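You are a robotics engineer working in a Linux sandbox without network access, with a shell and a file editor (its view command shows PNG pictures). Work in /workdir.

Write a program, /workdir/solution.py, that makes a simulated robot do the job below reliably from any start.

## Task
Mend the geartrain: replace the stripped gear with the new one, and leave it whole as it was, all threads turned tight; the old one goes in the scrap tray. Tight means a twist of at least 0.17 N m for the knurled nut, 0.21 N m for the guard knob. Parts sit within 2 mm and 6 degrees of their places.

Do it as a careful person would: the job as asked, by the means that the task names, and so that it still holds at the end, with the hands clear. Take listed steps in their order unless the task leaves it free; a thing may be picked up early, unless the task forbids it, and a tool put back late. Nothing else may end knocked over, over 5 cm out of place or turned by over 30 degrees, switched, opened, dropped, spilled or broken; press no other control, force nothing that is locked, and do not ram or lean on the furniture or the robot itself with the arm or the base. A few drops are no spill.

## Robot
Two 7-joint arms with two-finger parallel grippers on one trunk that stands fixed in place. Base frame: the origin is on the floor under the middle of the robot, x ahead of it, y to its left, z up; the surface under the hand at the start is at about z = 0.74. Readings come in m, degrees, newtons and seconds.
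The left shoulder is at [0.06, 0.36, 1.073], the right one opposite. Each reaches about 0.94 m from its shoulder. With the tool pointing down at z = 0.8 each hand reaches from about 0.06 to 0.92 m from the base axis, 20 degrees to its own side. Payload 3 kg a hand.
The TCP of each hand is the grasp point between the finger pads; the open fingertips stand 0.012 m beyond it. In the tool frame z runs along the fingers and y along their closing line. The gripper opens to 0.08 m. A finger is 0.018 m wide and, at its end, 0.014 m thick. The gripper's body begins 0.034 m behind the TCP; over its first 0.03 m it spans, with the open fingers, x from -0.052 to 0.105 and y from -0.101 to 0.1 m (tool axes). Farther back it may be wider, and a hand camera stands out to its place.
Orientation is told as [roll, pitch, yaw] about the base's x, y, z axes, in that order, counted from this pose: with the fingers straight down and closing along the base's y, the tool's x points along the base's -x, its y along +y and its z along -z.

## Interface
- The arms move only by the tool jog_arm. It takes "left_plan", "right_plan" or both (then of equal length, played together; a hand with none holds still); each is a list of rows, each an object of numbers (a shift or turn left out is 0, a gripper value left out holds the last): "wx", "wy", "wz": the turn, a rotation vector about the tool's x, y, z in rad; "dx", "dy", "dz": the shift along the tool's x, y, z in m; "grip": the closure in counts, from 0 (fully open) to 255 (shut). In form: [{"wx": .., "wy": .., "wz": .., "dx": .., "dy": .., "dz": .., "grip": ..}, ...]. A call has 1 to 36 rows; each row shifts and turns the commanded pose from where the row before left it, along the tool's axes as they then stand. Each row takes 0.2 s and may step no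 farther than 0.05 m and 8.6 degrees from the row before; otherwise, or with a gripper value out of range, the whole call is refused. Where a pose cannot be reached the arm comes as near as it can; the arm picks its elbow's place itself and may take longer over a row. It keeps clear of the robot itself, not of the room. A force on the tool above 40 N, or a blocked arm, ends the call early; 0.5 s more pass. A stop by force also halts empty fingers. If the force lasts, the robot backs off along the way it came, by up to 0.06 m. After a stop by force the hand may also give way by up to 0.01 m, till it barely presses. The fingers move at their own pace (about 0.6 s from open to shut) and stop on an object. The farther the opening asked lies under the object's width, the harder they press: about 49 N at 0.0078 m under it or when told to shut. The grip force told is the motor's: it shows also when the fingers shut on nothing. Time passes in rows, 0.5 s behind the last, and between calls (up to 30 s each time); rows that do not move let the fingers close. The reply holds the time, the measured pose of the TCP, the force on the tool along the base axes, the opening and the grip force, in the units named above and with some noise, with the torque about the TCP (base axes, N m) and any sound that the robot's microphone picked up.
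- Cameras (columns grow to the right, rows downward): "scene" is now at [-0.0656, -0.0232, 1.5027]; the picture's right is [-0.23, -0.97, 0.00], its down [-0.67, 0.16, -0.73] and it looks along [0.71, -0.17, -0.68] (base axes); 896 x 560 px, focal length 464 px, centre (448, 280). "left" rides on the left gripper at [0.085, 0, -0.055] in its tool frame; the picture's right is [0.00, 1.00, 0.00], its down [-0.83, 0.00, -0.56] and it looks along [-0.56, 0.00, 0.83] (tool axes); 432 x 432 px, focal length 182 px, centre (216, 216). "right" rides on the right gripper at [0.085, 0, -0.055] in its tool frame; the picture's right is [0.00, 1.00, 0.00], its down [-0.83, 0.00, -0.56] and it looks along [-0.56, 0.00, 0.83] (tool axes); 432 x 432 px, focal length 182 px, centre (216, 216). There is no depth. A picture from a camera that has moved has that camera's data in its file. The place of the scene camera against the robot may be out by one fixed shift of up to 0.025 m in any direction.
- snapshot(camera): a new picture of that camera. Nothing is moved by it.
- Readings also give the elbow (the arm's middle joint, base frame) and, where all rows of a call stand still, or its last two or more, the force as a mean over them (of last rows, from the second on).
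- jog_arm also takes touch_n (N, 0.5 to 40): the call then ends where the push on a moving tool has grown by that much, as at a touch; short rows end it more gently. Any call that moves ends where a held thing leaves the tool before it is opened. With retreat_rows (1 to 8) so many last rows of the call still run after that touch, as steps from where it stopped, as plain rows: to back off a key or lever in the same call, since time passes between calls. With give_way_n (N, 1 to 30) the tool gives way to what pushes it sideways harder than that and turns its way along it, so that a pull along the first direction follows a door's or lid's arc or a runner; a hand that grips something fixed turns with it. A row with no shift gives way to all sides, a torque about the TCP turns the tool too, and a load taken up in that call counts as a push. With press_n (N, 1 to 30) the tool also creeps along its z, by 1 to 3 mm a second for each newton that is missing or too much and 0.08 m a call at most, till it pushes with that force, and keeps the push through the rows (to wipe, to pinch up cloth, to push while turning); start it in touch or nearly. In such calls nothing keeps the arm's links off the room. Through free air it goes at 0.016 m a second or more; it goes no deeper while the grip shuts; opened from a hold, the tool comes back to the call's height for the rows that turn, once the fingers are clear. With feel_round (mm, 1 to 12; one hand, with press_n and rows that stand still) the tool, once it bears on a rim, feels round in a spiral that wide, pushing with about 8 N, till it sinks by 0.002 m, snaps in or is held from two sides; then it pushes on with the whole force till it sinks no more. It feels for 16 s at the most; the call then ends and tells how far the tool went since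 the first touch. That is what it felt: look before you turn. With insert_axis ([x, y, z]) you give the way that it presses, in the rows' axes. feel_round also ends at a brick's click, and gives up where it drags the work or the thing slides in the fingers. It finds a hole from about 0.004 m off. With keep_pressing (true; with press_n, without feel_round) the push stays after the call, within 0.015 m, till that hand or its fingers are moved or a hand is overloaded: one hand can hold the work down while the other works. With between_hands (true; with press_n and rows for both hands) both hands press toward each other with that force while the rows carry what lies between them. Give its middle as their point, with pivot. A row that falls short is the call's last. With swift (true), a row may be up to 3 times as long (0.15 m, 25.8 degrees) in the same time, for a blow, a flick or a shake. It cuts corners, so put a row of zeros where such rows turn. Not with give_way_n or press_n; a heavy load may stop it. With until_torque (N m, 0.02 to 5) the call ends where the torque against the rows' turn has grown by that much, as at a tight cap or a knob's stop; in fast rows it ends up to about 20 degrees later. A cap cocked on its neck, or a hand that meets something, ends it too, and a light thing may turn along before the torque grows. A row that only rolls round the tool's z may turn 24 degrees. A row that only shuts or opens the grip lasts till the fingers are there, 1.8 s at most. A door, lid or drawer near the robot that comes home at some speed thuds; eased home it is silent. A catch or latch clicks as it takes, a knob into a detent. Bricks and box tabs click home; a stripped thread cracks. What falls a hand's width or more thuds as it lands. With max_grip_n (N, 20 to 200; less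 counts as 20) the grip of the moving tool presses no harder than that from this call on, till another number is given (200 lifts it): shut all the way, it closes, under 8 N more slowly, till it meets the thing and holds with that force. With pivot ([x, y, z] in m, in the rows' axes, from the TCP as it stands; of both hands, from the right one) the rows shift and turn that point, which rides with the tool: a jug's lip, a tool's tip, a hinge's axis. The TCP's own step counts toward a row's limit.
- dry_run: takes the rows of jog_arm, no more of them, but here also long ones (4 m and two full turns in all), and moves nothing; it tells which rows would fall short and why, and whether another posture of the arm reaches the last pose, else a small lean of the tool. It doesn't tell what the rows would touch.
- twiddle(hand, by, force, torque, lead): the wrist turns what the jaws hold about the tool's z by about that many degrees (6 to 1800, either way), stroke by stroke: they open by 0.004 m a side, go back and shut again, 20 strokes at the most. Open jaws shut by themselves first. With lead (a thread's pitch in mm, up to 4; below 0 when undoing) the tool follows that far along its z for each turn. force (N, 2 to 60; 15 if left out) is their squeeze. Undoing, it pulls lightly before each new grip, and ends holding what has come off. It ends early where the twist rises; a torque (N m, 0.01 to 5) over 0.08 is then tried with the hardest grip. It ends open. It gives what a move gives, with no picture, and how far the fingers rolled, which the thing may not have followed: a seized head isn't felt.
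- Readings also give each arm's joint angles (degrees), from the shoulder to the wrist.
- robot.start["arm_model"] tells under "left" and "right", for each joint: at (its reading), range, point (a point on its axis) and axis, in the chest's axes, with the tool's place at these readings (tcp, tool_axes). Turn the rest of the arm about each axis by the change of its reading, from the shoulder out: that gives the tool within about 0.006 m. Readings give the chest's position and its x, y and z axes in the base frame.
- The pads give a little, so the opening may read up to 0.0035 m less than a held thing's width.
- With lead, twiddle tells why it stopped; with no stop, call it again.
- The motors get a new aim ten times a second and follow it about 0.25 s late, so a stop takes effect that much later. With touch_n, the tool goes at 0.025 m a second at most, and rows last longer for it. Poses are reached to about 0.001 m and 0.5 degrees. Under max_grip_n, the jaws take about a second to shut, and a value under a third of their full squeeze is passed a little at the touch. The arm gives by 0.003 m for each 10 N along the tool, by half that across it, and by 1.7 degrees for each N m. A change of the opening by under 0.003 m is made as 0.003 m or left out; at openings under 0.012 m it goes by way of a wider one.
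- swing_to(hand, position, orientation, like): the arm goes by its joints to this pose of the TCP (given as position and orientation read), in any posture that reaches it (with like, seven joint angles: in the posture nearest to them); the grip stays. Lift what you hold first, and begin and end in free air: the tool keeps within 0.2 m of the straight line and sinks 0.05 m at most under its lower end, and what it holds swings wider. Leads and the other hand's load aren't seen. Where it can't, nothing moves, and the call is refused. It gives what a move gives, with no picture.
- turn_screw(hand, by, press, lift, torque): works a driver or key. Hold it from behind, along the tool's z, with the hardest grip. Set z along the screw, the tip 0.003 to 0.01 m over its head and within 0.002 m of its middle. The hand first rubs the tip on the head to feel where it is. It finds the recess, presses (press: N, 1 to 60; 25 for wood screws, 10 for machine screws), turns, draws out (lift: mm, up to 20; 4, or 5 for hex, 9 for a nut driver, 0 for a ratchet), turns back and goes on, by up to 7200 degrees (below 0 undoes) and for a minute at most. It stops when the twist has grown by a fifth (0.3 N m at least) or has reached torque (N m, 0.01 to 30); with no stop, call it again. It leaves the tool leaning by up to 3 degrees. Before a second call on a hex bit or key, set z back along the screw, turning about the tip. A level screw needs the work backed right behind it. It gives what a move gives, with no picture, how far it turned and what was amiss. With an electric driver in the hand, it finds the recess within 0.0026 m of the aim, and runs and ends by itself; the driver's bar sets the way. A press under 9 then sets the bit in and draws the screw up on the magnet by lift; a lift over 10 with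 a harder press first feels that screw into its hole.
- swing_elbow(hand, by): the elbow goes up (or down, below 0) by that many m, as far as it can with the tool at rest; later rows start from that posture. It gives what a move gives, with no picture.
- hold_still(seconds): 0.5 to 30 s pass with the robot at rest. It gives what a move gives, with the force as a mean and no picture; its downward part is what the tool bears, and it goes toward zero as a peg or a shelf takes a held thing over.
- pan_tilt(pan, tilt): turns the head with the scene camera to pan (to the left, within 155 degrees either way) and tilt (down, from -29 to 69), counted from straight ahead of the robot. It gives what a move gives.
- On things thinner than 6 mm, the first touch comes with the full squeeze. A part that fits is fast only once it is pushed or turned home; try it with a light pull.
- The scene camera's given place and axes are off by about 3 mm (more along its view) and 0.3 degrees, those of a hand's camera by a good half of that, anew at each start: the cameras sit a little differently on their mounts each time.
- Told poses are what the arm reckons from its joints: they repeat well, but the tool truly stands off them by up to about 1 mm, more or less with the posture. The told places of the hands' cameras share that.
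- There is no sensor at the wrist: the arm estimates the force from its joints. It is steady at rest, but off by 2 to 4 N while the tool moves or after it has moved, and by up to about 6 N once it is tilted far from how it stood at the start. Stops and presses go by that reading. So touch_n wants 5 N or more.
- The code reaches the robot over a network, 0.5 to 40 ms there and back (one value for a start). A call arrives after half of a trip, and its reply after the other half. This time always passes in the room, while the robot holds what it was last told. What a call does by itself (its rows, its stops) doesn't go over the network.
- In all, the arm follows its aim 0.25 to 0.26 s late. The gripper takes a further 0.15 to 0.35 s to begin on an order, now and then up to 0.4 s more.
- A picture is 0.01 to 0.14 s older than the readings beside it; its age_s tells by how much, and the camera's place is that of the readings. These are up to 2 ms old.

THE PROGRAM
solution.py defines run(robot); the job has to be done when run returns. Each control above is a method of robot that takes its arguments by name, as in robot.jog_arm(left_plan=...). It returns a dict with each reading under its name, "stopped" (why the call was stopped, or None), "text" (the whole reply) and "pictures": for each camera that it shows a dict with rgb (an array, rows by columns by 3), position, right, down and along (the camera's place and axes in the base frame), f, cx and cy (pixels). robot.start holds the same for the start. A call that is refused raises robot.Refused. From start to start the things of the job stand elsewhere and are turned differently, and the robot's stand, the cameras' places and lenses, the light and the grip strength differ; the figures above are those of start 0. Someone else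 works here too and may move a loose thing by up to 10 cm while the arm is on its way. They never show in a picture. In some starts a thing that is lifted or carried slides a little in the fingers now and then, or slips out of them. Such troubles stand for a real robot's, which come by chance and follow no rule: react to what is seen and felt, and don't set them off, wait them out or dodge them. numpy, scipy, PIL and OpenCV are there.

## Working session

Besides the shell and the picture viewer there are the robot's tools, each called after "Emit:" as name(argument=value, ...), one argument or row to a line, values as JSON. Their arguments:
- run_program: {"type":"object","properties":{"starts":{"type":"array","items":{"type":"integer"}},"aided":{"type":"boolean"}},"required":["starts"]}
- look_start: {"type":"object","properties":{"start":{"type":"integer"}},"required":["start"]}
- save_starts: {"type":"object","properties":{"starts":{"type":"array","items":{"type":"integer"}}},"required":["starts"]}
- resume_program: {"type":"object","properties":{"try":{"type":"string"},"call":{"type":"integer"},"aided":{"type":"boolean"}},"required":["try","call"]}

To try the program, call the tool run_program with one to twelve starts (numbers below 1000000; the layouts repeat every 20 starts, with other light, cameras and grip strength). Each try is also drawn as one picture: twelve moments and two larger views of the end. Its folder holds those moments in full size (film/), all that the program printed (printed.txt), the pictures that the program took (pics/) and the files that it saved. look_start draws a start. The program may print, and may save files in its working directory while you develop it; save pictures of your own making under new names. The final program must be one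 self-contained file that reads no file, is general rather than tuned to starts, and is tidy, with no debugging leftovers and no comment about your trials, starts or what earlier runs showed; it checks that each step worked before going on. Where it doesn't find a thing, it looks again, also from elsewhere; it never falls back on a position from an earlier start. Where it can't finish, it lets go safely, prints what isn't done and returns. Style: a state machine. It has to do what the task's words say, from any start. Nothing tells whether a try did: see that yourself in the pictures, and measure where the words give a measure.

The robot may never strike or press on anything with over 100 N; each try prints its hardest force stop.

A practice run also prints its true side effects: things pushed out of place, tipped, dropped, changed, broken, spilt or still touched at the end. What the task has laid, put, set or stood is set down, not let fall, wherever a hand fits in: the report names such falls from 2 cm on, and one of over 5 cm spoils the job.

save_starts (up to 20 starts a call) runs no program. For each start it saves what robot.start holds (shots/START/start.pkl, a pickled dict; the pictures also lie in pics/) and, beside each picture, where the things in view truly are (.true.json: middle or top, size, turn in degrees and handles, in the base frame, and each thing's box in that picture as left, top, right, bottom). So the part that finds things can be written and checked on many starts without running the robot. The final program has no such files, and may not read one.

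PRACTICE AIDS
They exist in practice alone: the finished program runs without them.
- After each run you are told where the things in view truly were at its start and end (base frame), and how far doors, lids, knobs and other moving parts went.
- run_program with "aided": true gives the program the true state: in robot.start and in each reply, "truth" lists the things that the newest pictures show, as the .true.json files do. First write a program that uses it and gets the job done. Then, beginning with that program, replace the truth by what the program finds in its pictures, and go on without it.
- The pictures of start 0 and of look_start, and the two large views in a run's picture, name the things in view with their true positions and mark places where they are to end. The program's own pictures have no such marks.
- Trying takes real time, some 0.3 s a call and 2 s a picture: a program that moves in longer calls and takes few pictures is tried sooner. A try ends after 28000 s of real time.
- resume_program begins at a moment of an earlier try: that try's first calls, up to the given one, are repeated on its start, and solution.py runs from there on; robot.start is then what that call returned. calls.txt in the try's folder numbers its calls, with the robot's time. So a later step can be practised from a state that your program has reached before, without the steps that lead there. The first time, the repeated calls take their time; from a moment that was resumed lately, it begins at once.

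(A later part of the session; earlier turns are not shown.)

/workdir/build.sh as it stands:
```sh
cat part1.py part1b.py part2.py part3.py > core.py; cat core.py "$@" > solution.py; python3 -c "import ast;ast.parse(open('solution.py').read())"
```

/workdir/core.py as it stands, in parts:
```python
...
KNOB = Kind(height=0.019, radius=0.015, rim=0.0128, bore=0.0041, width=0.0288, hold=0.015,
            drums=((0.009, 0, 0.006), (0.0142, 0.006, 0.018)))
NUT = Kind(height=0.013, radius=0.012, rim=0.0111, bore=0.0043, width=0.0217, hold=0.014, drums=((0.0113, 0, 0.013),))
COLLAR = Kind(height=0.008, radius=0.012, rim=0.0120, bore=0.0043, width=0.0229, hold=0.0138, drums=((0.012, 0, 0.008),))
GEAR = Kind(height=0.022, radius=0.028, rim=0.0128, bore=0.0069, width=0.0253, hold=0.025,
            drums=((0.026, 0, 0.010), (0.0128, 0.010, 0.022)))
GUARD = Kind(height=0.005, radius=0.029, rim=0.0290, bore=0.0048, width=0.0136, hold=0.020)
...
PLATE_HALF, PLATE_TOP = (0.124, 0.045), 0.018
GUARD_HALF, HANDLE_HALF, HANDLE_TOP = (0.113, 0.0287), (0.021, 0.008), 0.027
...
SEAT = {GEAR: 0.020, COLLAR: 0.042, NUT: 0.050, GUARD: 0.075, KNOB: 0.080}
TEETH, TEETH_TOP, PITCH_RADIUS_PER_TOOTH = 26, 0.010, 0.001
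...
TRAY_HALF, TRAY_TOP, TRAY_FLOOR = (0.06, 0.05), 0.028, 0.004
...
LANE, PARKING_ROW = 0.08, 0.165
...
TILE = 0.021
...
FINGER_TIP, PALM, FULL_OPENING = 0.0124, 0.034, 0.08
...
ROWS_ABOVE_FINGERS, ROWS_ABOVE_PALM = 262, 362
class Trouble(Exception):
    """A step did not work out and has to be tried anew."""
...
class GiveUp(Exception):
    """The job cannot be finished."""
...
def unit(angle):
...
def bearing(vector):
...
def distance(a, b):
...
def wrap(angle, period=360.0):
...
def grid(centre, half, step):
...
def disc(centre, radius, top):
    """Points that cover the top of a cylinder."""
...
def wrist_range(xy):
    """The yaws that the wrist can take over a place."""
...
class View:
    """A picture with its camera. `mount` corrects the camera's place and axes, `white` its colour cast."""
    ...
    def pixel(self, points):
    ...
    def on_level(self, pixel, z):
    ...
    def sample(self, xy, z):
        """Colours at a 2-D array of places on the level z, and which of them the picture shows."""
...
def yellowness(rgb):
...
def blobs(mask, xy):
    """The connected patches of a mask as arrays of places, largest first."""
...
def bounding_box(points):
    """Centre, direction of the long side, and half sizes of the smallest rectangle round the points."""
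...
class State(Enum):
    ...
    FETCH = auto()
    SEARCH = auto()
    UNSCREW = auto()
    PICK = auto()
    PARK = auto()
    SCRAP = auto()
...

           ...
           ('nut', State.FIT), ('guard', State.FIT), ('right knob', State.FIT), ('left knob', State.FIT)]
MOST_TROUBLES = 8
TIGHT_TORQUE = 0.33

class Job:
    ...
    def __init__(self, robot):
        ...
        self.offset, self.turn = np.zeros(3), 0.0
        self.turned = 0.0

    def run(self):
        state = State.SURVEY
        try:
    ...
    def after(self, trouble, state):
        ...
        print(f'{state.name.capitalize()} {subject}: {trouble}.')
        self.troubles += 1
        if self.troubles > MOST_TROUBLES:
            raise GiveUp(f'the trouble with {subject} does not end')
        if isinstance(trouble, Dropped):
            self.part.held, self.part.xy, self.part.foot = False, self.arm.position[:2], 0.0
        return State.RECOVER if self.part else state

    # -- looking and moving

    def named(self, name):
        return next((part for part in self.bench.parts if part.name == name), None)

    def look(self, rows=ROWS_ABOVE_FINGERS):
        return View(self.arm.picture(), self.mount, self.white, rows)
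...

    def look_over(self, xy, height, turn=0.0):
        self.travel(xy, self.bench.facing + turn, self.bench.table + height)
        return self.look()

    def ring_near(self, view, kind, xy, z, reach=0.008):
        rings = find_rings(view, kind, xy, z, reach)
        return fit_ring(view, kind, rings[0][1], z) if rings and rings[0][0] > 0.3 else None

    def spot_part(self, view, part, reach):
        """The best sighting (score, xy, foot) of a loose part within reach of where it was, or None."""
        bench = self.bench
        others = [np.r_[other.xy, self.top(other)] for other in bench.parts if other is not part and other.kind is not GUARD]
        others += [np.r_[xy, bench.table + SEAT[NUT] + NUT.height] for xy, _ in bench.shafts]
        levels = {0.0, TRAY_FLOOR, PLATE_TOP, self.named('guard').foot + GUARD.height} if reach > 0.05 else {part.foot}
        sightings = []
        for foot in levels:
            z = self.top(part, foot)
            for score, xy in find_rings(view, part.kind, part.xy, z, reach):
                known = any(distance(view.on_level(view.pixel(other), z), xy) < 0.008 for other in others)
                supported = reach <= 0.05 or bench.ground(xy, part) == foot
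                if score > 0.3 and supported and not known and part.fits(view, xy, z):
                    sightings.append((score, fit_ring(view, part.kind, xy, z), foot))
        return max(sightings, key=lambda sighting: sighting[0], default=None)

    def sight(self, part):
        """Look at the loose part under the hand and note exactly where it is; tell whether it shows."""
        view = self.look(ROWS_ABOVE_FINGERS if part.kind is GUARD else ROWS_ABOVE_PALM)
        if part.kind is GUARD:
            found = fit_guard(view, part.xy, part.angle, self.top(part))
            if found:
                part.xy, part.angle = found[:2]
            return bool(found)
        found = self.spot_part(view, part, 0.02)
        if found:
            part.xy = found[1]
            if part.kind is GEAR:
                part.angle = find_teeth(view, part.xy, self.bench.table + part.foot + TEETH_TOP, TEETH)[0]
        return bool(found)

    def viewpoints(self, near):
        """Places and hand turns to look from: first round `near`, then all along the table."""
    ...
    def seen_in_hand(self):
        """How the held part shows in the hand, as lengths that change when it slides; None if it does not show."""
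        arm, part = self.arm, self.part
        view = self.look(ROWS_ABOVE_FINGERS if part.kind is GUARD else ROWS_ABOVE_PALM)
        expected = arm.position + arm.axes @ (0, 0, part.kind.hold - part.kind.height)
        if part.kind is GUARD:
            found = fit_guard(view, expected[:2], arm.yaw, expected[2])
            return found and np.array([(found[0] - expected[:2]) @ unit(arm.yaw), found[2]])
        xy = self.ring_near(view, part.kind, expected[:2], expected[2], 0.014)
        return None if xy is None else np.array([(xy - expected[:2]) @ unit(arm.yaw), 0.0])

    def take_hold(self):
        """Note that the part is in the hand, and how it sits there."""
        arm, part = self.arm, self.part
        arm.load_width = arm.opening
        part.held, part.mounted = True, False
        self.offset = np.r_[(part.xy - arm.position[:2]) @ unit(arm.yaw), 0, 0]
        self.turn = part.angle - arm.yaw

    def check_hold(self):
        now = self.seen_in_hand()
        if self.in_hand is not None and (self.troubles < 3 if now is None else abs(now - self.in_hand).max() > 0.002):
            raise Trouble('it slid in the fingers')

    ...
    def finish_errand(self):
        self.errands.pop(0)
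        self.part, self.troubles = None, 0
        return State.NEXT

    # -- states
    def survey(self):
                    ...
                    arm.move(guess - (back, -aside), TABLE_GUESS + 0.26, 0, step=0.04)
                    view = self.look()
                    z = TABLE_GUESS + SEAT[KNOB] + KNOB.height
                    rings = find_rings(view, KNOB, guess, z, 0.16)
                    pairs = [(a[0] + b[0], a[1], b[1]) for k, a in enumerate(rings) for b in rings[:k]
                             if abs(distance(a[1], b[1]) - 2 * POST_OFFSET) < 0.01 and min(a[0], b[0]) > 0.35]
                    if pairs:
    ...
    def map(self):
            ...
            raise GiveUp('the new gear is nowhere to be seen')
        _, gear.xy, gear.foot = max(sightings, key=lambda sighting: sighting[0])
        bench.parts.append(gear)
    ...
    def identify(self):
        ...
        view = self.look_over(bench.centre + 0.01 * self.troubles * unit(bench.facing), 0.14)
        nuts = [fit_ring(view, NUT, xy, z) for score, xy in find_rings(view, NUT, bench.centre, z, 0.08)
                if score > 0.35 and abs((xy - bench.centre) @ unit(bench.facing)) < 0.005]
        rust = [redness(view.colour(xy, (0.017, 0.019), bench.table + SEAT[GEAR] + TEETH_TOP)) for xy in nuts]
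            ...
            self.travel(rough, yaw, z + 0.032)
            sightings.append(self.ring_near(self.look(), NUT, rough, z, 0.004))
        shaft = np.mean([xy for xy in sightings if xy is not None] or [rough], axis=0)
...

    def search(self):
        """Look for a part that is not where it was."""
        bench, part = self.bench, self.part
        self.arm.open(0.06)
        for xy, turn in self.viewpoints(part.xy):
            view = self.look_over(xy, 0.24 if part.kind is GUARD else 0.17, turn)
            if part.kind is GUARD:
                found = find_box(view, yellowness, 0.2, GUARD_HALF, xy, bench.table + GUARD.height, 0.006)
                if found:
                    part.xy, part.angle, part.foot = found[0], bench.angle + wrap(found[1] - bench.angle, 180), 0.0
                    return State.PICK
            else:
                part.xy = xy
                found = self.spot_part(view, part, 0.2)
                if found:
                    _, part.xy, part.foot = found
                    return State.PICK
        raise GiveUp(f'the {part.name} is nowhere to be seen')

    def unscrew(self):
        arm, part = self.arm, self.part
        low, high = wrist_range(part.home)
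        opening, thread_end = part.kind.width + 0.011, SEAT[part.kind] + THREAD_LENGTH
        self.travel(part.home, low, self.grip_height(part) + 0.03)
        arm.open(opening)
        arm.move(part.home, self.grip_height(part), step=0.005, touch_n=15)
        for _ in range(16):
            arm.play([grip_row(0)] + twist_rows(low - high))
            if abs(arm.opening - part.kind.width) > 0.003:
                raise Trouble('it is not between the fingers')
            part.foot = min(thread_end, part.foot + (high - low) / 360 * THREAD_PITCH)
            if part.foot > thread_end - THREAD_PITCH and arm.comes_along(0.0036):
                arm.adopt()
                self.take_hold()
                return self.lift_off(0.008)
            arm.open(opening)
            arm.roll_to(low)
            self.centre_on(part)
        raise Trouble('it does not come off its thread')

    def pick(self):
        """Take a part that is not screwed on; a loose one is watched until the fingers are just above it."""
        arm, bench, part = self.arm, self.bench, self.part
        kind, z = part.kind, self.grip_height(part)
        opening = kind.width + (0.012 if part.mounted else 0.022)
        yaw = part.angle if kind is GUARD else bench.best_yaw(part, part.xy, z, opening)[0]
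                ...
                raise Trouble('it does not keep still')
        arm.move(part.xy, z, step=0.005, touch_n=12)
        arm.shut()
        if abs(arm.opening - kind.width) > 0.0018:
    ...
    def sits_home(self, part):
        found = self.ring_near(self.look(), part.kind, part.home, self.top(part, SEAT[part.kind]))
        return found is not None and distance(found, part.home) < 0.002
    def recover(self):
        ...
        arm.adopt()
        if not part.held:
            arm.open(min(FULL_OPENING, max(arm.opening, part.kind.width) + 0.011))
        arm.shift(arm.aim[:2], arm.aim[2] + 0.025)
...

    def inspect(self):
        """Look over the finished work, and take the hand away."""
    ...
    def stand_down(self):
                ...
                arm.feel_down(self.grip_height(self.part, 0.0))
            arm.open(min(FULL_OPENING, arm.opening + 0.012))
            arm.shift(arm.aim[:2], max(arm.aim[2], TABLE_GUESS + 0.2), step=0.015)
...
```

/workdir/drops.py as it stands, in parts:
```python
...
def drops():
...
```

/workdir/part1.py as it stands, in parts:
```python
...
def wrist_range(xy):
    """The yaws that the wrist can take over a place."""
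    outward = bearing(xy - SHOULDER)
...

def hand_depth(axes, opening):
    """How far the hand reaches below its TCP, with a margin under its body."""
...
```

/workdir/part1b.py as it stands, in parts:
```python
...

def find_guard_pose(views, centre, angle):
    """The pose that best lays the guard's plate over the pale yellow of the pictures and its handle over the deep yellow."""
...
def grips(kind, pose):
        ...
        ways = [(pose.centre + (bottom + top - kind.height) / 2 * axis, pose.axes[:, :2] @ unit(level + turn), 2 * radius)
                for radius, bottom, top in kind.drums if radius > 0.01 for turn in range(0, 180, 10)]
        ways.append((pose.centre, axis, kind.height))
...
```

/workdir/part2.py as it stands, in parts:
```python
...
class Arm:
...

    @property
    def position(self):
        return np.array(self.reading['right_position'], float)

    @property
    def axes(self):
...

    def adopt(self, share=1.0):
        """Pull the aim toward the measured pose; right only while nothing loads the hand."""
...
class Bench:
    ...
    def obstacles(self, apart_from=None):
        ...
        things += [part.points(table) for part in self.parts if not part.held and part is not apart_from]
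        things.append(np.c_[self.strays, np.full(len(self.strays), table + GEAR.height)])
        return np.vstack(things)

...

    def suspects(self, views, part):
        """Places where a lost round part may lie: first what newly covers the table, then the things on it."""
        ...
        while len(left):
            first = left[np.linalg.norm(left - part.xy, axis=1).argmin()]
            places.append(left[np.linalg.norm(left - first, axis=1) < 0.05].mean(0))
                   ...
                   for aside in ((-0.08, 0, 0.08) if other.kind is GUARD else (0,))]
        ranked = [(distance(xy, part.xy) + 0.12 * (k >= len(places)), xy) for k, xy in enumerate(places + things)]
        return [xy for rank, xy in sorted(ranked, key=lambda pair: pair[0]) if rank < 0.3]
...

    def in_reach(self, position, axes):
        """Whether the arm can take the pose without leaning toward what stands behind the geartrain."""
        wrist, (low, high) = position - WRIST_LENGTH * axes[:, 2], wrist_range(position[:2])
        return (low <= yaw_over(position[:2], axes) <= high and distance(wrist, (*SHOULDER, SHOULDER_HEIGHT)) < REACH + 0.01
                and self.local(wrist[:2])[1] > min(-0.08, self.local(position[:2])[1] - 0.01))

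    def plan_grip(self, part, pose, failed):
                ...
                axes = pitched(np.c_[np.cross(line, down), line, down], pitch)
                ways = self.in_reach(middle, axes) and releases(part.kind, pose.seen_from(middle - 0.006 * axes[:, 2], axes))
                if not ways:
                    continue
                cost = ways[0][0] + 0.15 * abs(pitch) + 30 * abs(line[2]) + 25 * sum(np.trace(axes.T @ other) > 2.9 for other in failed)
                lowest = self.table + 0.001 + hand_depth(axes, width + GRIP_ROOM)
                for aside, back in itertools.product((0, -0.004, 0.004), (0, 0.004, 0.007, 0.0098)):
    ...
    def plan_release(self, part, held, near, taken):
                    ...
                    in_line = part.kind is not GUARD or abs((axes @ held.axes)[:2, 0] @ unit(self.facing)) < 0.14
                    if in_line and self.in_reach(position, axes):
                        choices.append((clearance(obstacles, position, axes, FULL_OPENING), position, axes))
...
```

```bash
cd /workdir && cat > ed.py <<'EOF'
class F:
    def __init__(s,p): s.p=p;s.s=open(p).read()
    def sub(s,a,b):
        assert s.s.count(a)==1,(s.s.count(a),a)
        s.s=s.s.replace(a,b);return s
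    def between(s,a,b,new):
        i=s.s.index(a);j=s.s.index(b,i) if b else len(s.s);s.s=s.s[:i]+new+s.s[j:];return s
    def save(s): open(s.p,'w').write(s.s)
EOF
python3 - <<'EOF'
from ed import F
f=F('part2.py')
f.sub("        things.append(np.c_[self.strays, np.full(len(self.strays), table + GEAR.height)])\n","")
f.sub("def suspects(self, views, part):","def suspects(self, views, part, near):")
f.sub("first = left[np.linalg.norm(left - part.xy, axis=1).argmin()]","first = left[np.linalg.norm(left - near, axis=1).argmin()]")
f.sub("(distance(xy, part.xy) + 0.12","(distance(xy, near) + 0.12")
f.sub('''    def suspects(''','''    def tiles(self, place, apart_from):
        """Middles of the cubes round a place in which the middle of a lost part can lie."""
        return np.array([np.r_[xy, z] for xy in grid(place, 2 * TILE, TILE).reshape(-1, 2)
                         for z in np.arange(self.table + 0.012 + PLATE_TOP * inside(xy, self.centre, self.angle, PLATE_HALF),
                                            self.highest([xy], 0.035, apart_from) + 0.04, TILE)])

    def suspects(''')
f.sub('''    def adopt(self''','''    @property
    def squeezing(self):
        return self.reading['right_grip_force'] > 5

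    def adopt(self''')
f.save()
f=F('part1b.py')
f.sub('''def find_guard_pose(''','''def yellow_patches(views, near, z):
    """Middles and directions of the large patches on the level z that most of the views show yellow."""
    xy = grid(near, 0.27, 0.003)
    yellow = np.mean([(yellowness(rgb) > 0.2) & seen for rgb, seen in (view.sample(xy, z) for view in views)], axis=0) > 0.4
    return [bounding_box(patch)[:2] for patch in blobs(yellow, xy) if len(patch) > 150]


def find_guard_pose(''')
f.save()
f=F('part3.py')
f.sub("    SEARCH = auto()\n","    SEARCH = auto()\n    SEIZE = auto()\n    STAND = auto()\n")
f.sub("MOST_TROUBLES = 8\n","MOST_TROUBLES = 10\nSURE_SCORE, LEAST_SCORE = 0.5, 0.33\n")
f.sub("        self.turned = 0.0\n","        self.turned = 0.0\n        self.pose, self.seized = None, None\n        self.failed_grips, self.false_places = [], []\n")
f.sub('''        self.troubles += 1
        if self.troubles > MOST_TROUBLES:
            raise GiveUp(f'the trouble with {subject} does not end')
        if isinstance(trouble, Dropped):
            self.part.held, self.part.xy, self.part.foot = False, self.arm.position[:2], 0.0
        return State.RECOVER if self.part else state
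''','''        if isinstance(trouble, Dropped):
            self.part.held, self.part.xy, self.part.foot = False, self.arm.position[:2], 0.0
        self.count_trouble()
        return State.RECOVER if self.part else state

    def count_trouble(self):
        self.troubles += 1
        if self.troubles > MOST_TROUBLES:
            raise GiveUp('the trouble does not end')
''')
f.between("    def look_over(","    def viewpoints(",'''    def look_over(self, xy, height, turn=0.0):
        self.travel(xy, self.bench.facing + turn, self.bench.table + height)
        return self.look()

    def look_round(self, xy, height, count):
        """Views of a place from all the sides that the wrist allows."""
        yaws = np.linspace(*wrist_range(xy), count) - self.bench.facing
        turns = yaws if self.arm.yaw - self.bench.facing < yaws.mean() else yaws[::-1]
        return [self.look_over(xy - 0.02 * unit(self.bench.facing + turn), height, turn) for turn in turns]

    def ring_near(self, view, kind, xy, z, reach=0.008, least=0.3):
        rings = find_rings(view, kind, xy, z, reach, least)
        return fit_ring(view, kind, rings[0][1], z) if rings else None

    def spot_part(self, view, part, reach):
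        """The best sighting (score, xy) of an upright, loose part within reach of where it was, or None."""
        z = self.top(part)
        others = [view.on_level(view.pixel(np.r_[other.xy, self.top(other)]), z)
                  for other in self.bench.parts if other is not part and other.kind is not GUARD]
        for score, xy in find_rings(view, part.kind, part.xy, z, reach):
            if all(distance(other, xy) > 0.008 for other in others) and part.fits_ring(view, xy, z):
                return score, fit_ring(view, part.kind, xy, z)
        return None

    def sight(self, part):
        """Look at the loose part under the hand and note exactly where it is; tell whether it shows."""
        if part.kind is GUARD:
            found = fit_guard(self.look(), part.xy, part.angle, self.top(part))
            if found:
                part.xy, part.angle = found[:2]
            return bool(found)
        view = self.look(ROWS_ABOVE_PALM)
        found = self.spot_part(view, part, 0.02)
        if found:
            part.xy = found[1]
            if part.kind is GEAR:
                part.angle = find_teeth(view, part.xy, self.bench.table + part.foot + TEETH_TOP, TEETH)[0]
        return bool(found)

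    def likely_places(self, near):
        """Look down on the table round `near`, note what has been moved there, and tell where the lost part may be."""
        bench, part, guard = self.bench, self.part, self.named('guard')
        views = self.look_round(near, 0.21, 3)
        for view in views:
            self.note_tray(view, near)
        if part is guard:
            return [middle for middle, _ in yellow_patches(views, near, bench.table + 0.03)]
        for view in views:
            found = not guard.mounted and find_box(view, yellowness, 0.2, GUARD_HALF, near, self.top(guard), 0.006)
            if found:
                guard.xy, guard.angle = found
        return bench.suspects(views, part, near)

    def examine(self, place):
        """Look closely at a place; give the poses in which the lost part seems to lie there."""
        bench, part = self.bench, self.part
        if part.kind is GUARD:
            views, z = self.look_round(place, 0.19, 4), bench.table + 0.03
            return [find_guard_pose(views, np.r_[middle, z], angle) for middle, angle in yellow_patches(views, place, z)[:1]]
        views = self.look_round(place, max(0.075, bench.highest([place], 0.06, part) - bench.table + 0.055), 4)
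        known = np.vstack([bench.known_middles(part), *self.false_places])
        poses = find_round_poses(views, part.kind, bench.tiles(place, part), known, bench.table)
        return [pose for pose in poses if part.fits_pose(views, pose)]

    def find_part(self):
        """The pose of the lost part: a sure one at once, a doubtful one only when its surroundings show no better."""
        bench, part = self.bench, self.part
        left, front = bench.local(part.xy)
        areas = [bench.at(left, np.clip(front, 0.03, 0.16))] + [bench.at(aside, 0.08) for aside in (-0.36, -0.18, 0, 0.18)]
        examined, poses = [], []
        for area in sorted(areas, key=lambda xy: distance(xy, areas[0])):
            for place in self.likely_places(area):
                if all(distance(place, other) > 0.025 for other in examined):
                    examined.append(place)
                    poses = sorted(poses + self.examine(place), key=lambda pose: -pose.score)
                    if poses and poses[0].score > SURE_SCORE:
                        return poses[0]
            if poses and poses[0].score > LEAST_SCORE:
                return poses[0]
        raise GiveUp(f'the {part.name} is nowhere to be seen')

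''')
f.sub("expected[2], 0.014)","expected[2], 0.014, least=0.2)")
f.sub('''        part.held, part.mounted = True, False
''','''        part.held, part.mounted, self.seized = True, False, None
''')
f.sub("        self.part, self.troubles = None, 0\n","        self.part, self.troubles = None, 0\n        self.failed_grips, self.false_places = [], []\n")
f.sub('''rings = find_rings(view, KNOB, guess, z, 0.16)''','''rings = find_rings(view, KNOB, guess, z, 0.16, least=0.35)''')
f.sub(''' < 0.01 and min(a[0], b[0]) > 0.35]''',''' < 0.01]''')
f.sub("_, gear.xy, gear.foot = max(sightings, key=lambda sighting: sighting[0])","_, gear.xy = max(sightings, key=lambda sighting: sighting[0])")
f.sub('''                view = self.look()
                found = self.ring_near(view, KNOB, knob.xy, z, 0.012)''','''                view = self.look(ROWS_ABOVE_PALM)
                found = self.ring_near(view, KNOB, knob.xy, z, 0.012)''')
f.sub('''for score, xy in find_rings(view, NUT, bench.centre, z, 0.08)
                if score > 0.35 and abs((xy - bench.centre) @ unit(bench.facing)) < 0.005]''','''for _, xy in find_rings(view, NUT, bench.centre, z, 0.08, least=0.35)
                if abs(bench.local(xy)[1]) < 0.005]''')
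f.sub("self.ring_near(self.look(), NUT, rough, z, 0.004)","self.ring_near(self.look(ROWS_ABOVE_PALM), NUT, rough, z, 0.004)")
f.sub("self.ring_near(self.look(), part.kind, part.home,","self.ring_near(self.look(ROWS_ABOVE_PALM), part.kind, part.home,")
f.between("    def search(self):","    def unscrew(",'''    def search(self):
        """Find a part that is not where it was, and choose how to take it from where it lies."""
        bench, part = self.bench, self.part
        kind = part.kind
        self.arm.open(FULL_OPENING)
        self.pose = pose = self.find_part()
        part.xy, part.angle = pose.centre[:2], bearing(pose.axes[:, 0])
        part.foot = pose.centre[2] - kind.height / 2 - bench.table
        bench.strays = bench.strays[np.linalg.norm(bench.strays - part.xy, axis=1) > kind.radius + 0.025]
        if part.rusty and part.foot < TRAY_TOP - 0.003 and inside(part.xy, *bench.tray, np.subtract(TRAY_HALF, 0.015)):
            return self.finish_errand()
        if pose.tilt < 12 and self.troubles % 4 != 3:
            if kind not in (NUT, KNOB) and distance(np.r_[part.xy, part.foot], np.r_[part.home, SEAT[kind]]) < 0.004:
                part.xy, part.foot, part.angle, part.mounted = part.home, max(part.foot, SEAT[kind]), bench.angle, True
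                return State.FETCH
            if abs(part.foot) < 0.003:
                part.foot = 0.0
                if self.pick_yaw(part)[1] > 0:
                    return State.PICK
        return State.SEIZE

    def clear_height(self, *places):
        """A height at which the hand and the part may be turned any way over the places."""
        sweep = 0.11 if self.part.kind is GUARD else 0.065
        return self.bench.highest(np.linspace(places[0], places[-1], 12), 0.12, self.part) + sweep

    def straighten(self):
        """Lift the tilted hand clear, and set it upright."""
        arm = self.arm
        arm.move(arm.aim[:2], max(arm.aim[2], self.clear_height(arm.aim[:2])), step=0.015)
        arm.keep_axes(None)

    def seize(self):
        """Take a part that lies askew or in a tight corner, with the hand tilted as need be."""
        arm, part = self.arm, self.part
        position, axes, width = self.bench.plan_grip(part, self.pose, self.failed_grips)
        self.failed_grips.append(axes)
        start = position - 0.012 * axes[:, 2]
        self.travel(start[:2], yaw_over(start[:2], axes), self.clear_height(start[:2]))
        arm.open(width + GRIP_ROOM)
        arm.keep_axes(axes)
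        arm.move(start[:2], start[2], step=0.005, touch_n=12)
        arm.shift(position[:2], position[2], step=0.003, touch_n=9)
        if distance(arm.position, position) > 0.004:
            raise Trouble('the fingers do not get round it')
        arm.shut()
        if abs(arm.opening - width) > 0.006:
            self.false_places += [self.pose.centre] * (self.pose.score < SURE_SCORE)
            raise Trouble('the fingers did not close on it')
        seized, arm.load_width = self.pose.seen_from(arm.position, arm.axes), arm.opening
        if arm.shift(arm.aim[:2], arm.aim[2] + 0.025, touch_n=15):
            raise Trouble('it is caught')
        part.held, self.seized = True, seized
        self.failed_grips.pop()
        self.straighten()
        return State.STAND

    def stand(self):
        """Set the seized part down on a roomy place, as upright as the hand allows, to be looked at anew."""
        arm, bench, part = self.arm, self.bench, self.part
        near = bench.at(bench.local(arm.aim[:2])[0], LANE + 0.06)
        position, axes = bench.plan_release(part, self.seized, near, self.blocked_spots)
        high, there = self.clear_height(arm.aim[:2], position[:2]), position[:2]
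        arm.follow([(np.r_[arm.aim[:2], high], arm.yaw), (np.r_[there, high], yaw_over(there, axes))])
        arm.keep_axes(axes)
        if arm.feel_down(position[2] + 0.003, touch_n=9) > 0.005 and arm.feel_down(position[2] + 0.003, touch_n=9) > 0.005:
            self.blocked_spots.append(disc(there, 0.015, 0))
            raise Trouble('something lies where it was to be set down')
        arm.open(arm.opening + 0.016)
        arm.adopt()
        part.held, part.xy, part.foot = False, there, 0.0
        self.straighten()
        self.count_trouble()
        return State.SEARCH

''')
f.sub('''    def pick(self):''','''    def pick_opening(self, part):
        return part.kind.width + (0.012 if part.mounted else 0.022)

    def pick_yaw(self, part):
        """The yaw with which to take an upright part, and the room that it leaves the hand."""
        yaws = wrap(part.angle, 180) + np.array([-180, 0, 180]) if part.kind is GUARD else None
        return self.bench.best_yaw(part, part.xy, self.grip_height(part), self.pick_opening(part), yaws)

    def pick(self):''')
f.between('''        arm, bench, part = self.arm, self.bench, self.part
        kind, z = part.kind, self.grip_height(part)
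        opening =''','''        arm.move(part.xy, z, step=0.005, touch_n=12)
        arm.shut()''','''        arm, part = self.arm, self.part
        kind, z = part.kind, self.grip_height(part)
        arm.open(self.pick_opening(part))
        self.travel(part.xy, self.pick_yaw(part)[0], z + 0.05)
        if not part.mounted:
            for _ in range(5):
                before = part.xy
                if not self.sight(part):
                    raise Trouble('it is not where it was')
                yaw, room = self.pick_yaw(part)
                if room <= 0:
                    raise Trouble('there is no room for the upright hand')
                if distance(before, part.xy) > 0.004 or abs(yaw - arm.yaw) > 20:
                    self.travel(part.xy, yaw, z + 0.05)
                elif arm.aim[2] > z + 0.035 or distance(before, part.xy) > 0.0015:
                    arm.move(part.xy, z + 0.028, yaw, step=0.005, touch_n=12)
                else:
                    break
            else:
                raise Trouble('it does not keep still')
''')
f.sub("        self.turn = part.angle - arm.yaw\n","        self.turn = wrap(part.angle - arm.yaw, 180)\n")
f.between('''        if not part.held:
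            arm.open(min(FULL_OPENING, max''','''    def inspect(''','''        if arm.kept_axes is not None:
            arm.kept_axes = arm.axes
        if arm.squeezing and not part.held:
            arm.open(arm.opening + 0.012)
        arm.shift(arm.aim[:2], arm.aim[2] + 0.025)
        if arm.kept_axes is not None:
            self.straighten()
        if part.held:
            return State.STAND if self.seized else State.PARK
        return State.FETCH if part.mounted else State.SEARCH

''')
f.sub("arm.open(min(FULL_OPENING, arm.opening + 0.012))","arm.open(arm.opening + 0.012)")
f.save()
EOF
sh build.sh && python3 -c "import core" && wc -l core.py
cat > w8.py <<'EOF'
from drops import *
from core import *
import time
from multiprocessing import Pool
cv2.setNumThreads(1)
K={'right knob':KNOB,'left knob':KNOB,'nut':NUT,'collar':COLLAR,'stripped gear':GEAR,'new gear':GEAR,'guard':GUARD}
KN={'guard knob':KNOB,'knurled nut':NUT,'thrust collar':COLLAR,'stripped gear':GEAR,'new gear':GEAR}
def setup(e,ds):
    m=np.load(f"runs/013_start{e['s']}/map.npz");c=m['centre']
    b=Bench([c-(0,.096),c+(0,.096)]);b.bare,b.seen,b.clutter=m['bare'],m['seen'],m['clutter'];b.table=ds[0]['table']
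    T={}
    for d in ds:
        for t in d['truth']:
            if 'centre' in t: T[(t['name'],tuple(t['centre']))]=t
    T=list(T.values());me=np.array(e['t']['centre'])
    tray=[t for t in T if t['name']=='scrap tray'];b.tray=(np.array(tray[0]['centre'][:2]),tray[0]['yaw']) if tray else (b.at(.26,0),90)
    if 'knob' not in e['name']: b.shafts=[(b.at(-.046,0),28),(b.at(.054,0),20)]
    for t in T:
        p=np.array(t['centre'])
        if distance(p,me)<.003: continue
        if t['name'] in KN and not any(distance(p[:2],b.at(u,0))<.004 for u in (-.046,.054)):
            k=KN[t['name']];b.parts.append(Part(t['name'],k,None,p[:2],p[2]-k.height/2-b.table,mounted=p[2]>.765))
        if t['name']=='gear guard': b.parts.append(Part('guard',GUARD,None,p[:2],p[2]-.0135-b.table,t['yaw'],mounted=p[2]>.8))
    part=Part(e['name'],K[e['name']],None,ds[0]['p'][:2],0.0,rusty='stri' in e['name']);b.parts.append(part)
    return b,part,me
def go(e):
    hs=[one(f) for f in e['high']];ds=[one(f) for f in e['close']];b,part,me=setup(e,hs+ds);kind=part.kind
    V=lambda L:[View(d['pic'],d['mount'],d['white'],262) for d in L];out=f"{e['s']} {e['name']} {(b.local(me[:2])*1e3).round().astype(int)} z{(me[2]-.74)*1e3:.0f} t{e['t']['tilt']}:"
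    views=V(ds);place=np.array(ds[0]['part']['xy']);t0=time.time()
    if kind is GUARD:
        S=[m for m,_ in yellow_patches(V(hs),part.xy,.77)];poses=[find_guard_pose(views,np.r_[m,.77],a) for m,a in yellow_patches(views,place,.77)[:1]]
    else:
        S=b.suspects(V(hs),part,part.xy)
        poses=[p for p in find_round_poses(views,kind,b.tiles(place,part),b.known_middles(part),b.table) if part.fits_pose(views,p)]
    hit=[k for k,s in enumerate(S) if abs(s-me[:2]).max()<.047]
    out+=f" sus {hit[0] if hit else '--'}/{len(S)}"
    if not poses: return out+' NONE'
    p=poses[0];ok=distance(p.centre+(.011*p.axes[:,2] if kind is GUARD else 0),me)<.004
    out+=f" {'ok' if ok else 'WRONG'} {p.score:.2f} t{p.tilt:.0f}"
    if not ok: return out
    t0=time.time()
    try:
        pos,ax,w=b.plan_grip(part,p,[]);held=p.seen_from(pos,ax)
        out+=f" grip p{np.degrees(np.arcsin(-ax[2,0])):.0f} r{np.degrees(np.arcsin(ax[2,1])):.0f} w{w*1e3:.0f} {time.time()-t0:.0f}s";t0=time.time();part.held=True
        pos,ax=b.plan_release(part,held,b.at(b.local(me[:2])[0],.14),[])
        out+=f" -> t{Pose(0,ax@held.axes).tilt:.0f} {time.time()-t0:.0f}s"
    except GiveUp as g: out+=' GIVEUP '+str(g)[-22:]
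    return out
if __name__=='__main__':
    D=[e for e in drops() if (sys.argv[1:] or [''])[0] in e['name']]
    with Pool(2) as p: print(*p.map(go,D,1),sep='\n')
EOF
export OMP_NUM_THREADS=1; time timeout 570 python3 w8.py
```

```text
1733 core.py
0 right knob [-96 158] z15 t90: sus 0/10 ok 0.64 t90 grip p25 r0 w28 0s -> t20 0s
0 guard [ 0 94] z14 t0: sus 0/1 ok 0.70 t1 grip p0 r-0 w42 0s -> t1 0s
1 right knob [-98  62] z15 t90: sus 0/4 ok 0.57 t88 grip p25 r-0 w28 0s -> t18 0s
1 left knob [87 88] z9 t0: sus 0/8 ok 0.62 t3 grip p0 r3 w28 0s -> t1 0s
1 nut [ 6 40] z22 t0: sus 0/11 ok 0.77 t2 grip p0 r0 w23 1s -> t2 0s
1 collar [ 6 28] z34 t4: sus 0/10 ok 0.76 t5 grip p35 r2 w24 1s -> t10 0s
1 stripped gear [10 71] z19 t19: sus 0/13 ok 0.56 t18 grip p5 r0 w52 1s -> t8 0s
1 new gear [20 43] z33 t29: sus 0/15 ok 0.56 t27 grip p35 r0 w26 1s -> t2 0s
1 guard [  7 131] z19 t11: sus 0/1 ok 0.76 t10 grip p5 r0 w42 0s -> t0 0s
2 right knob [-99  22] z90 t0: sus 0/6 ok 0.33 t8 grip p0 r4 w28 0s -> t2 0s
2 left knob [ 93 208] z9 t180: sus 1/6 ok 0.69 t176 grip p20 r-0 w28 0s -> t96 0s
2 nut [19 69] z11 t89: sus 0/9 ok 0.72 t88 grip p10 r-0 w23 0s -> t68 0s
2 collar [ 6 39] z20 t0: sus 0/7 ok 0.77 t3 GIVEUP ngers cannot get at it
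2 stripped gear [ 5 39] z35 t0: sus 0/10 ok 0.54 t4 grip p0 r2 w52 1s -> t3 0s
2 new gear [ 6 19] z65 t21: sus 0/10 ok 0.50 t23 grip p15 r0 w26 1s -> t2 0s
2 guard [-32 126] z14 t135: sus 0/1 ok 0.65 t138 GIVEUP ngers cannot get at it
3 right knob [-60  99] z9 t180: sus 0/8 ok 0.70 t178 grip p20 r-0 w28 0s -> t98 0s
3 left knob [91 33] z25 t0: sus 0/11 ok 0.50 t7 GIVEUP ngers cannot get at it
3 nut [ 0 85] z6 t0: sus 0/10 ok 0.86 t3 grip p0 r-2 w23 0s -> t2 0s
3 collar [ 4 34] z28 t53: sus 0/10 ok 0.67 t53 grip p-29 r-16 w24 0s -> t1 0s
3 stripped gear [12 55] z29 t20: sus 0/14 ok 0.57 t18 grip p5 r-16 w52 1s -> t4 0s
3 new gear [-14  39] z37 t23: sus 0/14 ok 0.52 t21 grip p-0 r-7 w52 1s -> t9 0s
3 guard [-3 39] z72 t31: sus 0/1 ok 0.67 t28 grip p25 r0 w42 0s -> t2 0s
4 right knob [-96  25] z90 t0: sus 0/6 WRONG 0.27 t74
4 left knob [103 123] z9 t180: sus 0/10 NONE
4 nut [30 72] z11 t89: sus 0/13 ok 0.65 t89 GIVEUP ngers cannot get at it
4 collar [ 8 39] z20 t0: sus 0/14 ok 0.80 t5 grip p5 r-1 w24 1s -> t0 0s
4 stripped gear [-2 74] z11 t0: sus 0/16 ok 0.55 t3 grip p0 r1 w26 1s -> t2 0s
4 new gear [ 7 44] z35 t4: sus 0/15 ok 0.62 t3 grip p0 r-3 w26 1s -> t1 0s
4 guard [ 17 109] z25 t26: sus 0/1 ok 0.87 t22 grip p20 r0 w42 0s -> t2 0s
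6 left knob [ 95 122] z9 t180: sus 0/8 ok 0.69 t177 grip p20 r-3 w28 0s -> t103 0s
6 nut [  7 131] z11 t90: sus 0/10 ok 0.68 t89 grip p5 r10 w23 0s -> t29 0s
6 collar [81 77] z4 t180: sus 0/12 ok 0.76 t2 grip p0 r-1 w24 0s -> t1 0s
6 stripped gear [19 36] z28 t6: sus 0/13 ok 0.58 t6 grip p0 r-5 w52 1s -> t2 0s
6 new gear [-10  79] z23 t29: sus 0/14 ok 0.44 t32 grip p25 r-0 w26 0s -> t2 0s
6 guard [-5 66] z32 t139: sus 0/1 ok 0.79 t142 GIVEUP ngers cannot get at it
8 right knob [-98  66] z15 t90: sus 0/5 ok 0.62 t87 grip p25 r-0 w28 0s -> t17 0s
8 left knob [95 67] z9 t180: sus 0/8 ok 0.63 t176 GIVEUP ngers cannot get at it
8 nut [17 92] z6 t0: sus 0/12 ok 0.83 t2 grip p0 r-1 w23 0s -> t1 0s
8 collar [ 9 40] z28 t90: sus 1/11 ok 0.59 t88 grip p-25 r-10 w24 0s -> t58 0s
8 stripped gear [-39 137] z16 t10: sus 1/13 ok 0.49 t11 grip p-5 r-0 w26 1s -> t1 0s
12 right knob [-98  22] z89 t0: sus 0/4 WRONG 0.30 t54
12 nut [ 25 103] z6 t0: sus 0/9 ok 0.88 t2 grip p0 r-0 w23 0s -> t2 0s
12 collar [49 92] z4 t0: sus 0/10 ok 0.71 t2 grip p0 r2 w24 0s -> t1 0s
12 stripped gear [ 7 91] z11 t178: sus 0/14 ok 0.41 t173 grip p25 r2 w52 1s -> t89 0s
12 new gear [-3 57] z27 t155: sus 0/17 ok 0.34 t152 grip p20 r5 w52 1s -> t73 0s
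12 guard [-1 56] z38 t10: sus 0/1 ok 0.53 t9 grip p15 r-0 w42 0s -> t1 0s
14 right knob [-101   63] z16 t137: sus 0/8 ok 0.52 t140 GIVEUP ngers cannot get at it
14 left knob [ 98 165] z9 t0: sus 0/10 ok 0.68 t1 grip p0 r-0 w28 0s -> t1 0s
14 nut [10 47] z22 t0: sus 0/13 ok 0.83 t2 grip p10 r-2 w23 1s -> t2 0s
14 collar [ 9 94] z4 t180: sus 0/14 ok 0.68 t1 grip p0 r0 w24 0s -> t1 0s
14 stripped gear [10 60] z29 t5: sus 0/18 ok 0.42 t5 grip p10 r-1 w52 1s -> t5 0s
14 new gear [ 2 26] z44 t90: sus 0/16 ok 0.37 t92 grip p35 r-0 w26 0s -> t2 0s
14 guard [-1 57] z56 t93: sus 0/1 ok 0.56 t94 grip p35 r-0 w42 0s -> t4 0s
15 right knob [-87  98] z9 t0: sus 1/6 ok 0.69 t8 grip p0 r-1 w28 0s -> t3 0s
15 left knob [95 86] z9 t180: sus 0/6 ok 0.71 t176 grip p20 r-0 w28 0s -> t96 0s
15 nut [ 7 39] z22 t0: sus 0/15 ok 0.81 t1 grip p10 r-1 w23 1s -> t1 0s
15 collar [ 7 41] z33 t0: sus 0/14 ok 0.80 t3 grip p20 r2 w24 1s -> t3 0s
15 stripped gear [ 28 119] z11 t180: sus 1/18 ok 0.49 t177 grip p25 r-3 w52 1s -> t94 0s
15 new gear [ 8 23] z46 t61: sus 2/17 ok 0.39 t60 grip p35 r-9 w26 1s -> t0 0s
15 guard [ 0 72] z35 t4: sus 0/1 ok 0.75 t4 grip p5 r4 w42 0s -> t2 0s
16 right knob [-117  154] z9 t180: sus 1/9 ok 0.68 t175 grip p15 r2 w28 0s -> t101 0s
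16 left knob [104  25] z31 t90: sus 1/12 ok 0.52 t87 GIVEUP ngers cannot get at it
16 nut [ 5 89] z6 t0: sus 0/10 ok 0.87 t2 grip p0 r-0 w23 0s -> t2 0s
16 collar [10 65] z4 t180: sus 0/16 ok 0.81 t2 grip p0 r1 w24 0s -> t2 0s
16 stripped gear [10 82] z23 t8: sus 0/15 ok 0.49 t8 grip p0 r-1 w52 1s -> t8 0s
16 new gear [30 57] z24 t160: sus 0/17 ok 0.49 t159 grip p30 r-4 w52 1s -> t69 0s
16 guard [-16  81] z48 t19: sus 0/1 ok 0.77 t17 grip p10 r-7 w16 0s -> t0 0s
18 left knob [ 76 213] z9 t180: sus 2/8 ok 0.66 t179 grip p20 r-1 w28 0s -> t100 0s
18 nut [-152   80] z11 t89: sus 1/10 ok 0.72 t87 grip p15 r0 w23 0s -> t27 0s
18 collar [ 5 38] z28 t90: sus 0/11 ok 0.58 t89 grip p-23 r-20 w24 0s -> t59 0s
real	2m10.949s
user	3m49.854s
sys	0m19.807s
```

```bash
cd /workdir && cat > ex8.py <<'EOF'

def run(robot):
    arm=Arm(robot);arm.rest_left_hand()
    for xy in ((0.64,-0.12),(0.55,-0.35),(0.56,0.1)):
        xy=np.array(xy);out0=bearing(xy-SHOULDER)
        for rel in (-115,-100,160,180,200):
            arm.move(xy,0.92,out0+np.clip(rel,-80,140));arm.move(xy,0.92,out0+rel,);out=''
            for pitch in (-30,0,25,45,60):
                D=pitched(arm.aim_axes,pitch)
                r=robot.dry_run(right_plan=[row(turn=(0,np.radians(pitch),0)),row(np.array([0,0,-.16])@D)])
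                out+=' %d:%s'%(pitch,r['text'][38:70] if 'short' in r['text'] else '.')
            print(rel,np.round(arm.reading['right_joint angles']).astype(int).tolist(),out)
EOF
sh build.sh ex8.py
```

```text
(no output)
```

Emit:
run_program(
  starts=[0],
  aided=true,
)

```text
start 0: the program ran to its end; ended at 78 s after 107 calls; force stops 0; side effects: none; picture: runs/016_start0/film.png
truly, at the start (base frame, m): small gear middle [0.665, -0.176, 0.771], turned -90.0 degrees; thrust collar middle [0.665, -0.176, 0.786], turned -90.0 degrees; new gear middle [0.634, -0.514, 0.751], turned -119.0 degrees; thrust collar middle [0.665, -0.222, 0.786], turned -90.0 degrees; large gear middle [0.665, -0.276, 0.771], turned -90.0 degrees; thrust collar middle [0.665, -0.276, 0.786], turned -90.0 degrees; gear guard middle [0.665, -0.23, 0.828], turned -90.0 degrees; knurled nut middle [0.665, -0.176, 0.797], turned -90.0 degrees; knurled nut middle [0.665, -0.222, 0.797], turned -90.0 degrees; knurled nut middle [0.665, -0.276, 0.797], turned -90.0 degrees; guard knob middle [0.665, -0.134, 0.829], turned -90.0 degrees; guard knob middle [0.665, -0.326, 0.829], turned -90.0 degrees; stripped gear middle [0.665, -0.222, 0.771], turned -90.0 degrees; scrap tray top [0.67, 0.03, 0.744], turned -90.0 degrees; gear leaflet middle [0.874, -0.005, 0.873], turned -95.0 degrees; scrap tray middle [0.67, 0.03, 0.754], turned -90.0 degrees
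truly, at the end (base frame, m): small gear middle [0.665, -0.176, 0.771], turned -90.0 degrees; thrust collar middle [0.665, -0.176, 0.786], turned -90.0 degrees; new gear middle [0.634, -0.514, 0.751], turned -119.0 degrees; thrust collar middle [0.665, -0.222, 0.786], turned -90.0 degrees; large gear middle [0.665, -0.276, 0.771], turned -90.0 degrees; thrust collar middle [0.665, -0.276, 0.786], turned -90.0 degrees; gear guard middle [0.665, -0.23, 0.828], turned -90.0 degrees; knurled nut middle [0.665, -0.176, 0.797], turned -90.0 degrees; knurled nut middle [0.665, -0.222, 0.797], turned -90.0 degrees; knurled nut middle [0.665, -0.276, 0.797], turned -90.0 degrees; guard knob middle [0.665, -0.134, 0.829], turned -90.0 degrees; guard knob middle [0.665, -0.326, 0.829], turned -90.0 degrees; stripped gear middle [0.665, -0.222, 0.771], turned -90.0 degrees; scrap tray top [0.67, 0.03, 0.744], turned -90.0 degrees; scrap tray middle [0.67, 0.03, 0.754], turned -90.0 degrees; gear leaflet middle [0.874, -0.005, 0.873], turned -95.0 degrees
-115 [20, 24, 2, 109, -1, 47, 116]  -30:. 0:. 25:. 45:. 60:.
-100 [19, 24, 4, 109, -2, 47, 102]  -30:. 0:. 25:. 45:. 60:.
160 [-21, 34, 48, 108, -32, 52, -140]  -30:. 0:. 25:. 45:. 60:.
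180 [-23, 36, 51, 108, -34, 54, -159]  -30:. 0:. 25:. 45:. 60:w 2: joint 5 at its end (1 is at
200 [-26, 38, 55, 107, -37, 55, -177]  -30:. 0:. 25:. 45:. 60:.
-115 [-11, 4, 12, 139, -1, 37, 116]  -30:. 0:. 25:. 45:. 60:.
-100 [-11, 4, 12, 139, -1, 37, 101]  -30:. 0:. 25:. 45:. 60:.
160 [-19, 4, 20, 139, -3, 37, -158]  -30:. 0:. 25:. 45:. 60:.
180 [-20, 4, 21, 139, -2, 37, -178]  -30:. 0:. 25:. 45:. 60:w 2: joint 5 at its end (1 is at
200 [-20, 4, 21, 139, -2, 37, -198]  -30:. 0:. 25:. 45:. 60:w 2: joint 2, 5 at its end (1 is
-115 [43, 32, -1, 96, 1, 52, 114]  -30:. 0:. 25:. 45:. 60:.
-100 [41, 32, 2, 96, -1, 52, 101]  -30:. 0:. 25:. 45:. 60:.
160 [5, 43, 47, 94, -35, 59, -141]  -30:. 0:. 25:. 45:. 60:.
180 [2, 45, 50, 94, -39, 60, -158]  -30:. 0:. 25:. 45:. 60:w 2: joint 5 at its end (1 is at
200 [1, 46, 53, 94, -41, 61, -177]  -30:. 0:. 25:. 45:. 60:.
```

```bash
cd /workdir && python3 - <<'EOF'
from ed import F
f=F('part2.py')
f.sub('''        wrist, (low, high) = position - WRIST_LENGTH * axes[:, 2], wrist_range(position[:2])
        return (low <= yaw_over(position[:2], axes) <= high and distance(wrist, (*SHOULDER, SHOULDER_HEIGHT)) < REACH + 0.01
''','''        wrist = position - WRIST_LENGTH * axes[:, 2]
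        return (wrist_strain(position[:2], axes) <= strain and distance(wrist, (*SHOULDER, SHOULDER_HEIGHT)) < REACH + 0.01
''')
f.sub("def in_reach(self, position, axes):","def in_reach(self, position, axes, strain):")
f.sub("self.in_reach(middle, axes) and","self.in_reach(middle, axes, 35) and")
f.sub("if in_line and self.in_reach(position, axes):","if in_line and self.in_reach(position, axes, 0):")
f.sub('''                cost = ways[0][0] + 0.15 * abs(pitch) + 30 * abs(line[2]) + 25 * sum(np.trace(axes.T @ other) > 2.9 for other in failed)
''','''                cost = ways[0][0] + 0.15 * abs(pitch) + 30 * abs(line[2]) + 0.3 * wrist_strain(middle[:2], axes)
                cost += 25 * sum(np.trace(axes.T @ other) > 2.9 for other in failed)
''')
f.save()
f=F('part1.py')
f.sub('''def hand_depth(''','''def wrist_strain(xy, axes):
    """How far a pose turns the wrist beyond its easy range."""
    return abs(yaw_over(xy, axes) - np.clip(yaw_over(xy, axes), *wrist_range(xy)))


def hand_depth(''')
f.sub('"""The yaws that the wrist can take over a place."""','"""The yaws that the wrist takes with ease over a place."""')
f.save()
f=F('part1b.py')
f.sub("for turn in range(0, 180, 10)]","for turn in range(0, 180, 5)]")
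f.save()
EOF
sh build.sh; cat > w9.py <<'EOF'
from w8 import *
W=[(2,'nut'),(2,'collar'),(3,'left knob'),(4,'nut'),(8,'left knob'),(14,'right knob'),(16,'left knob'),(8,'collar'),(18,'collar'),(1,'right knob'),(3,'right knob'),(12,'stripped gear')]
with Pool(2) as p: print(*p.map(go,[e for e in drops() if (e['s'],e['name']) in W],1),sep='\n')
EOF
export OMP_NUM_THREADS=1; python3 w9.py
```

```text
1 right knob [-98  62] z15 t90: sus 0/4 ok 0.57 t88 grip p25 r-0 w28 0s -> t18 0s
2 nut [19 69] z11 t89: sus 0/9 ok 0.72 t88 grip p-10 r0 w23 0s -> t43 0s
2 collar [ 6 39] z20 t0: sus 0/7 ok 0.77 t3 GIVEUP ngers cannot get at it
3 right knob [-60  99] z9 t180: sus 0/8 ok 0.70 t178 grip p20 r-0 w28 1s -> t98 0s
3 left knob [91 33] z25 t0: sus 0/11 ok 0.50 t7 GIVEUP ngers cannot get at it
4 nut [30 72] z11 t89: sus 0/13 ok 0.65 t89 GIVEUP ngers cannot get at it
8 left knob [95 67] z9 t180: sus 0/8 ok 0.63 t176 GIVEUP ngers cannot get at it
8 collar [ 9 40] z28 t90: sus 1/11 ok 0.59 t88 grip p-25 r-10 w24 0s -> t58 0s
12 stripped gear [ 7 91] z11 t178: sus 0/14 ok 0.41 t173 grip p20 r3 w52 2s -> t94 0s
14 right knob [-101   63] z16 t137: sus 0/8 ok 0.52 t140 GIVEUP ngers cannot get at it
16 left knob [104  25] z31 t90: sus 1/12 ok 0.52 t87 GIVEUP ngers cannot get at it
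18 collar [ 5 38] z28 t90: sus 0/11 ok 0.58 t89 grip p-24 r-15 w24 0s -> t59 0s
```

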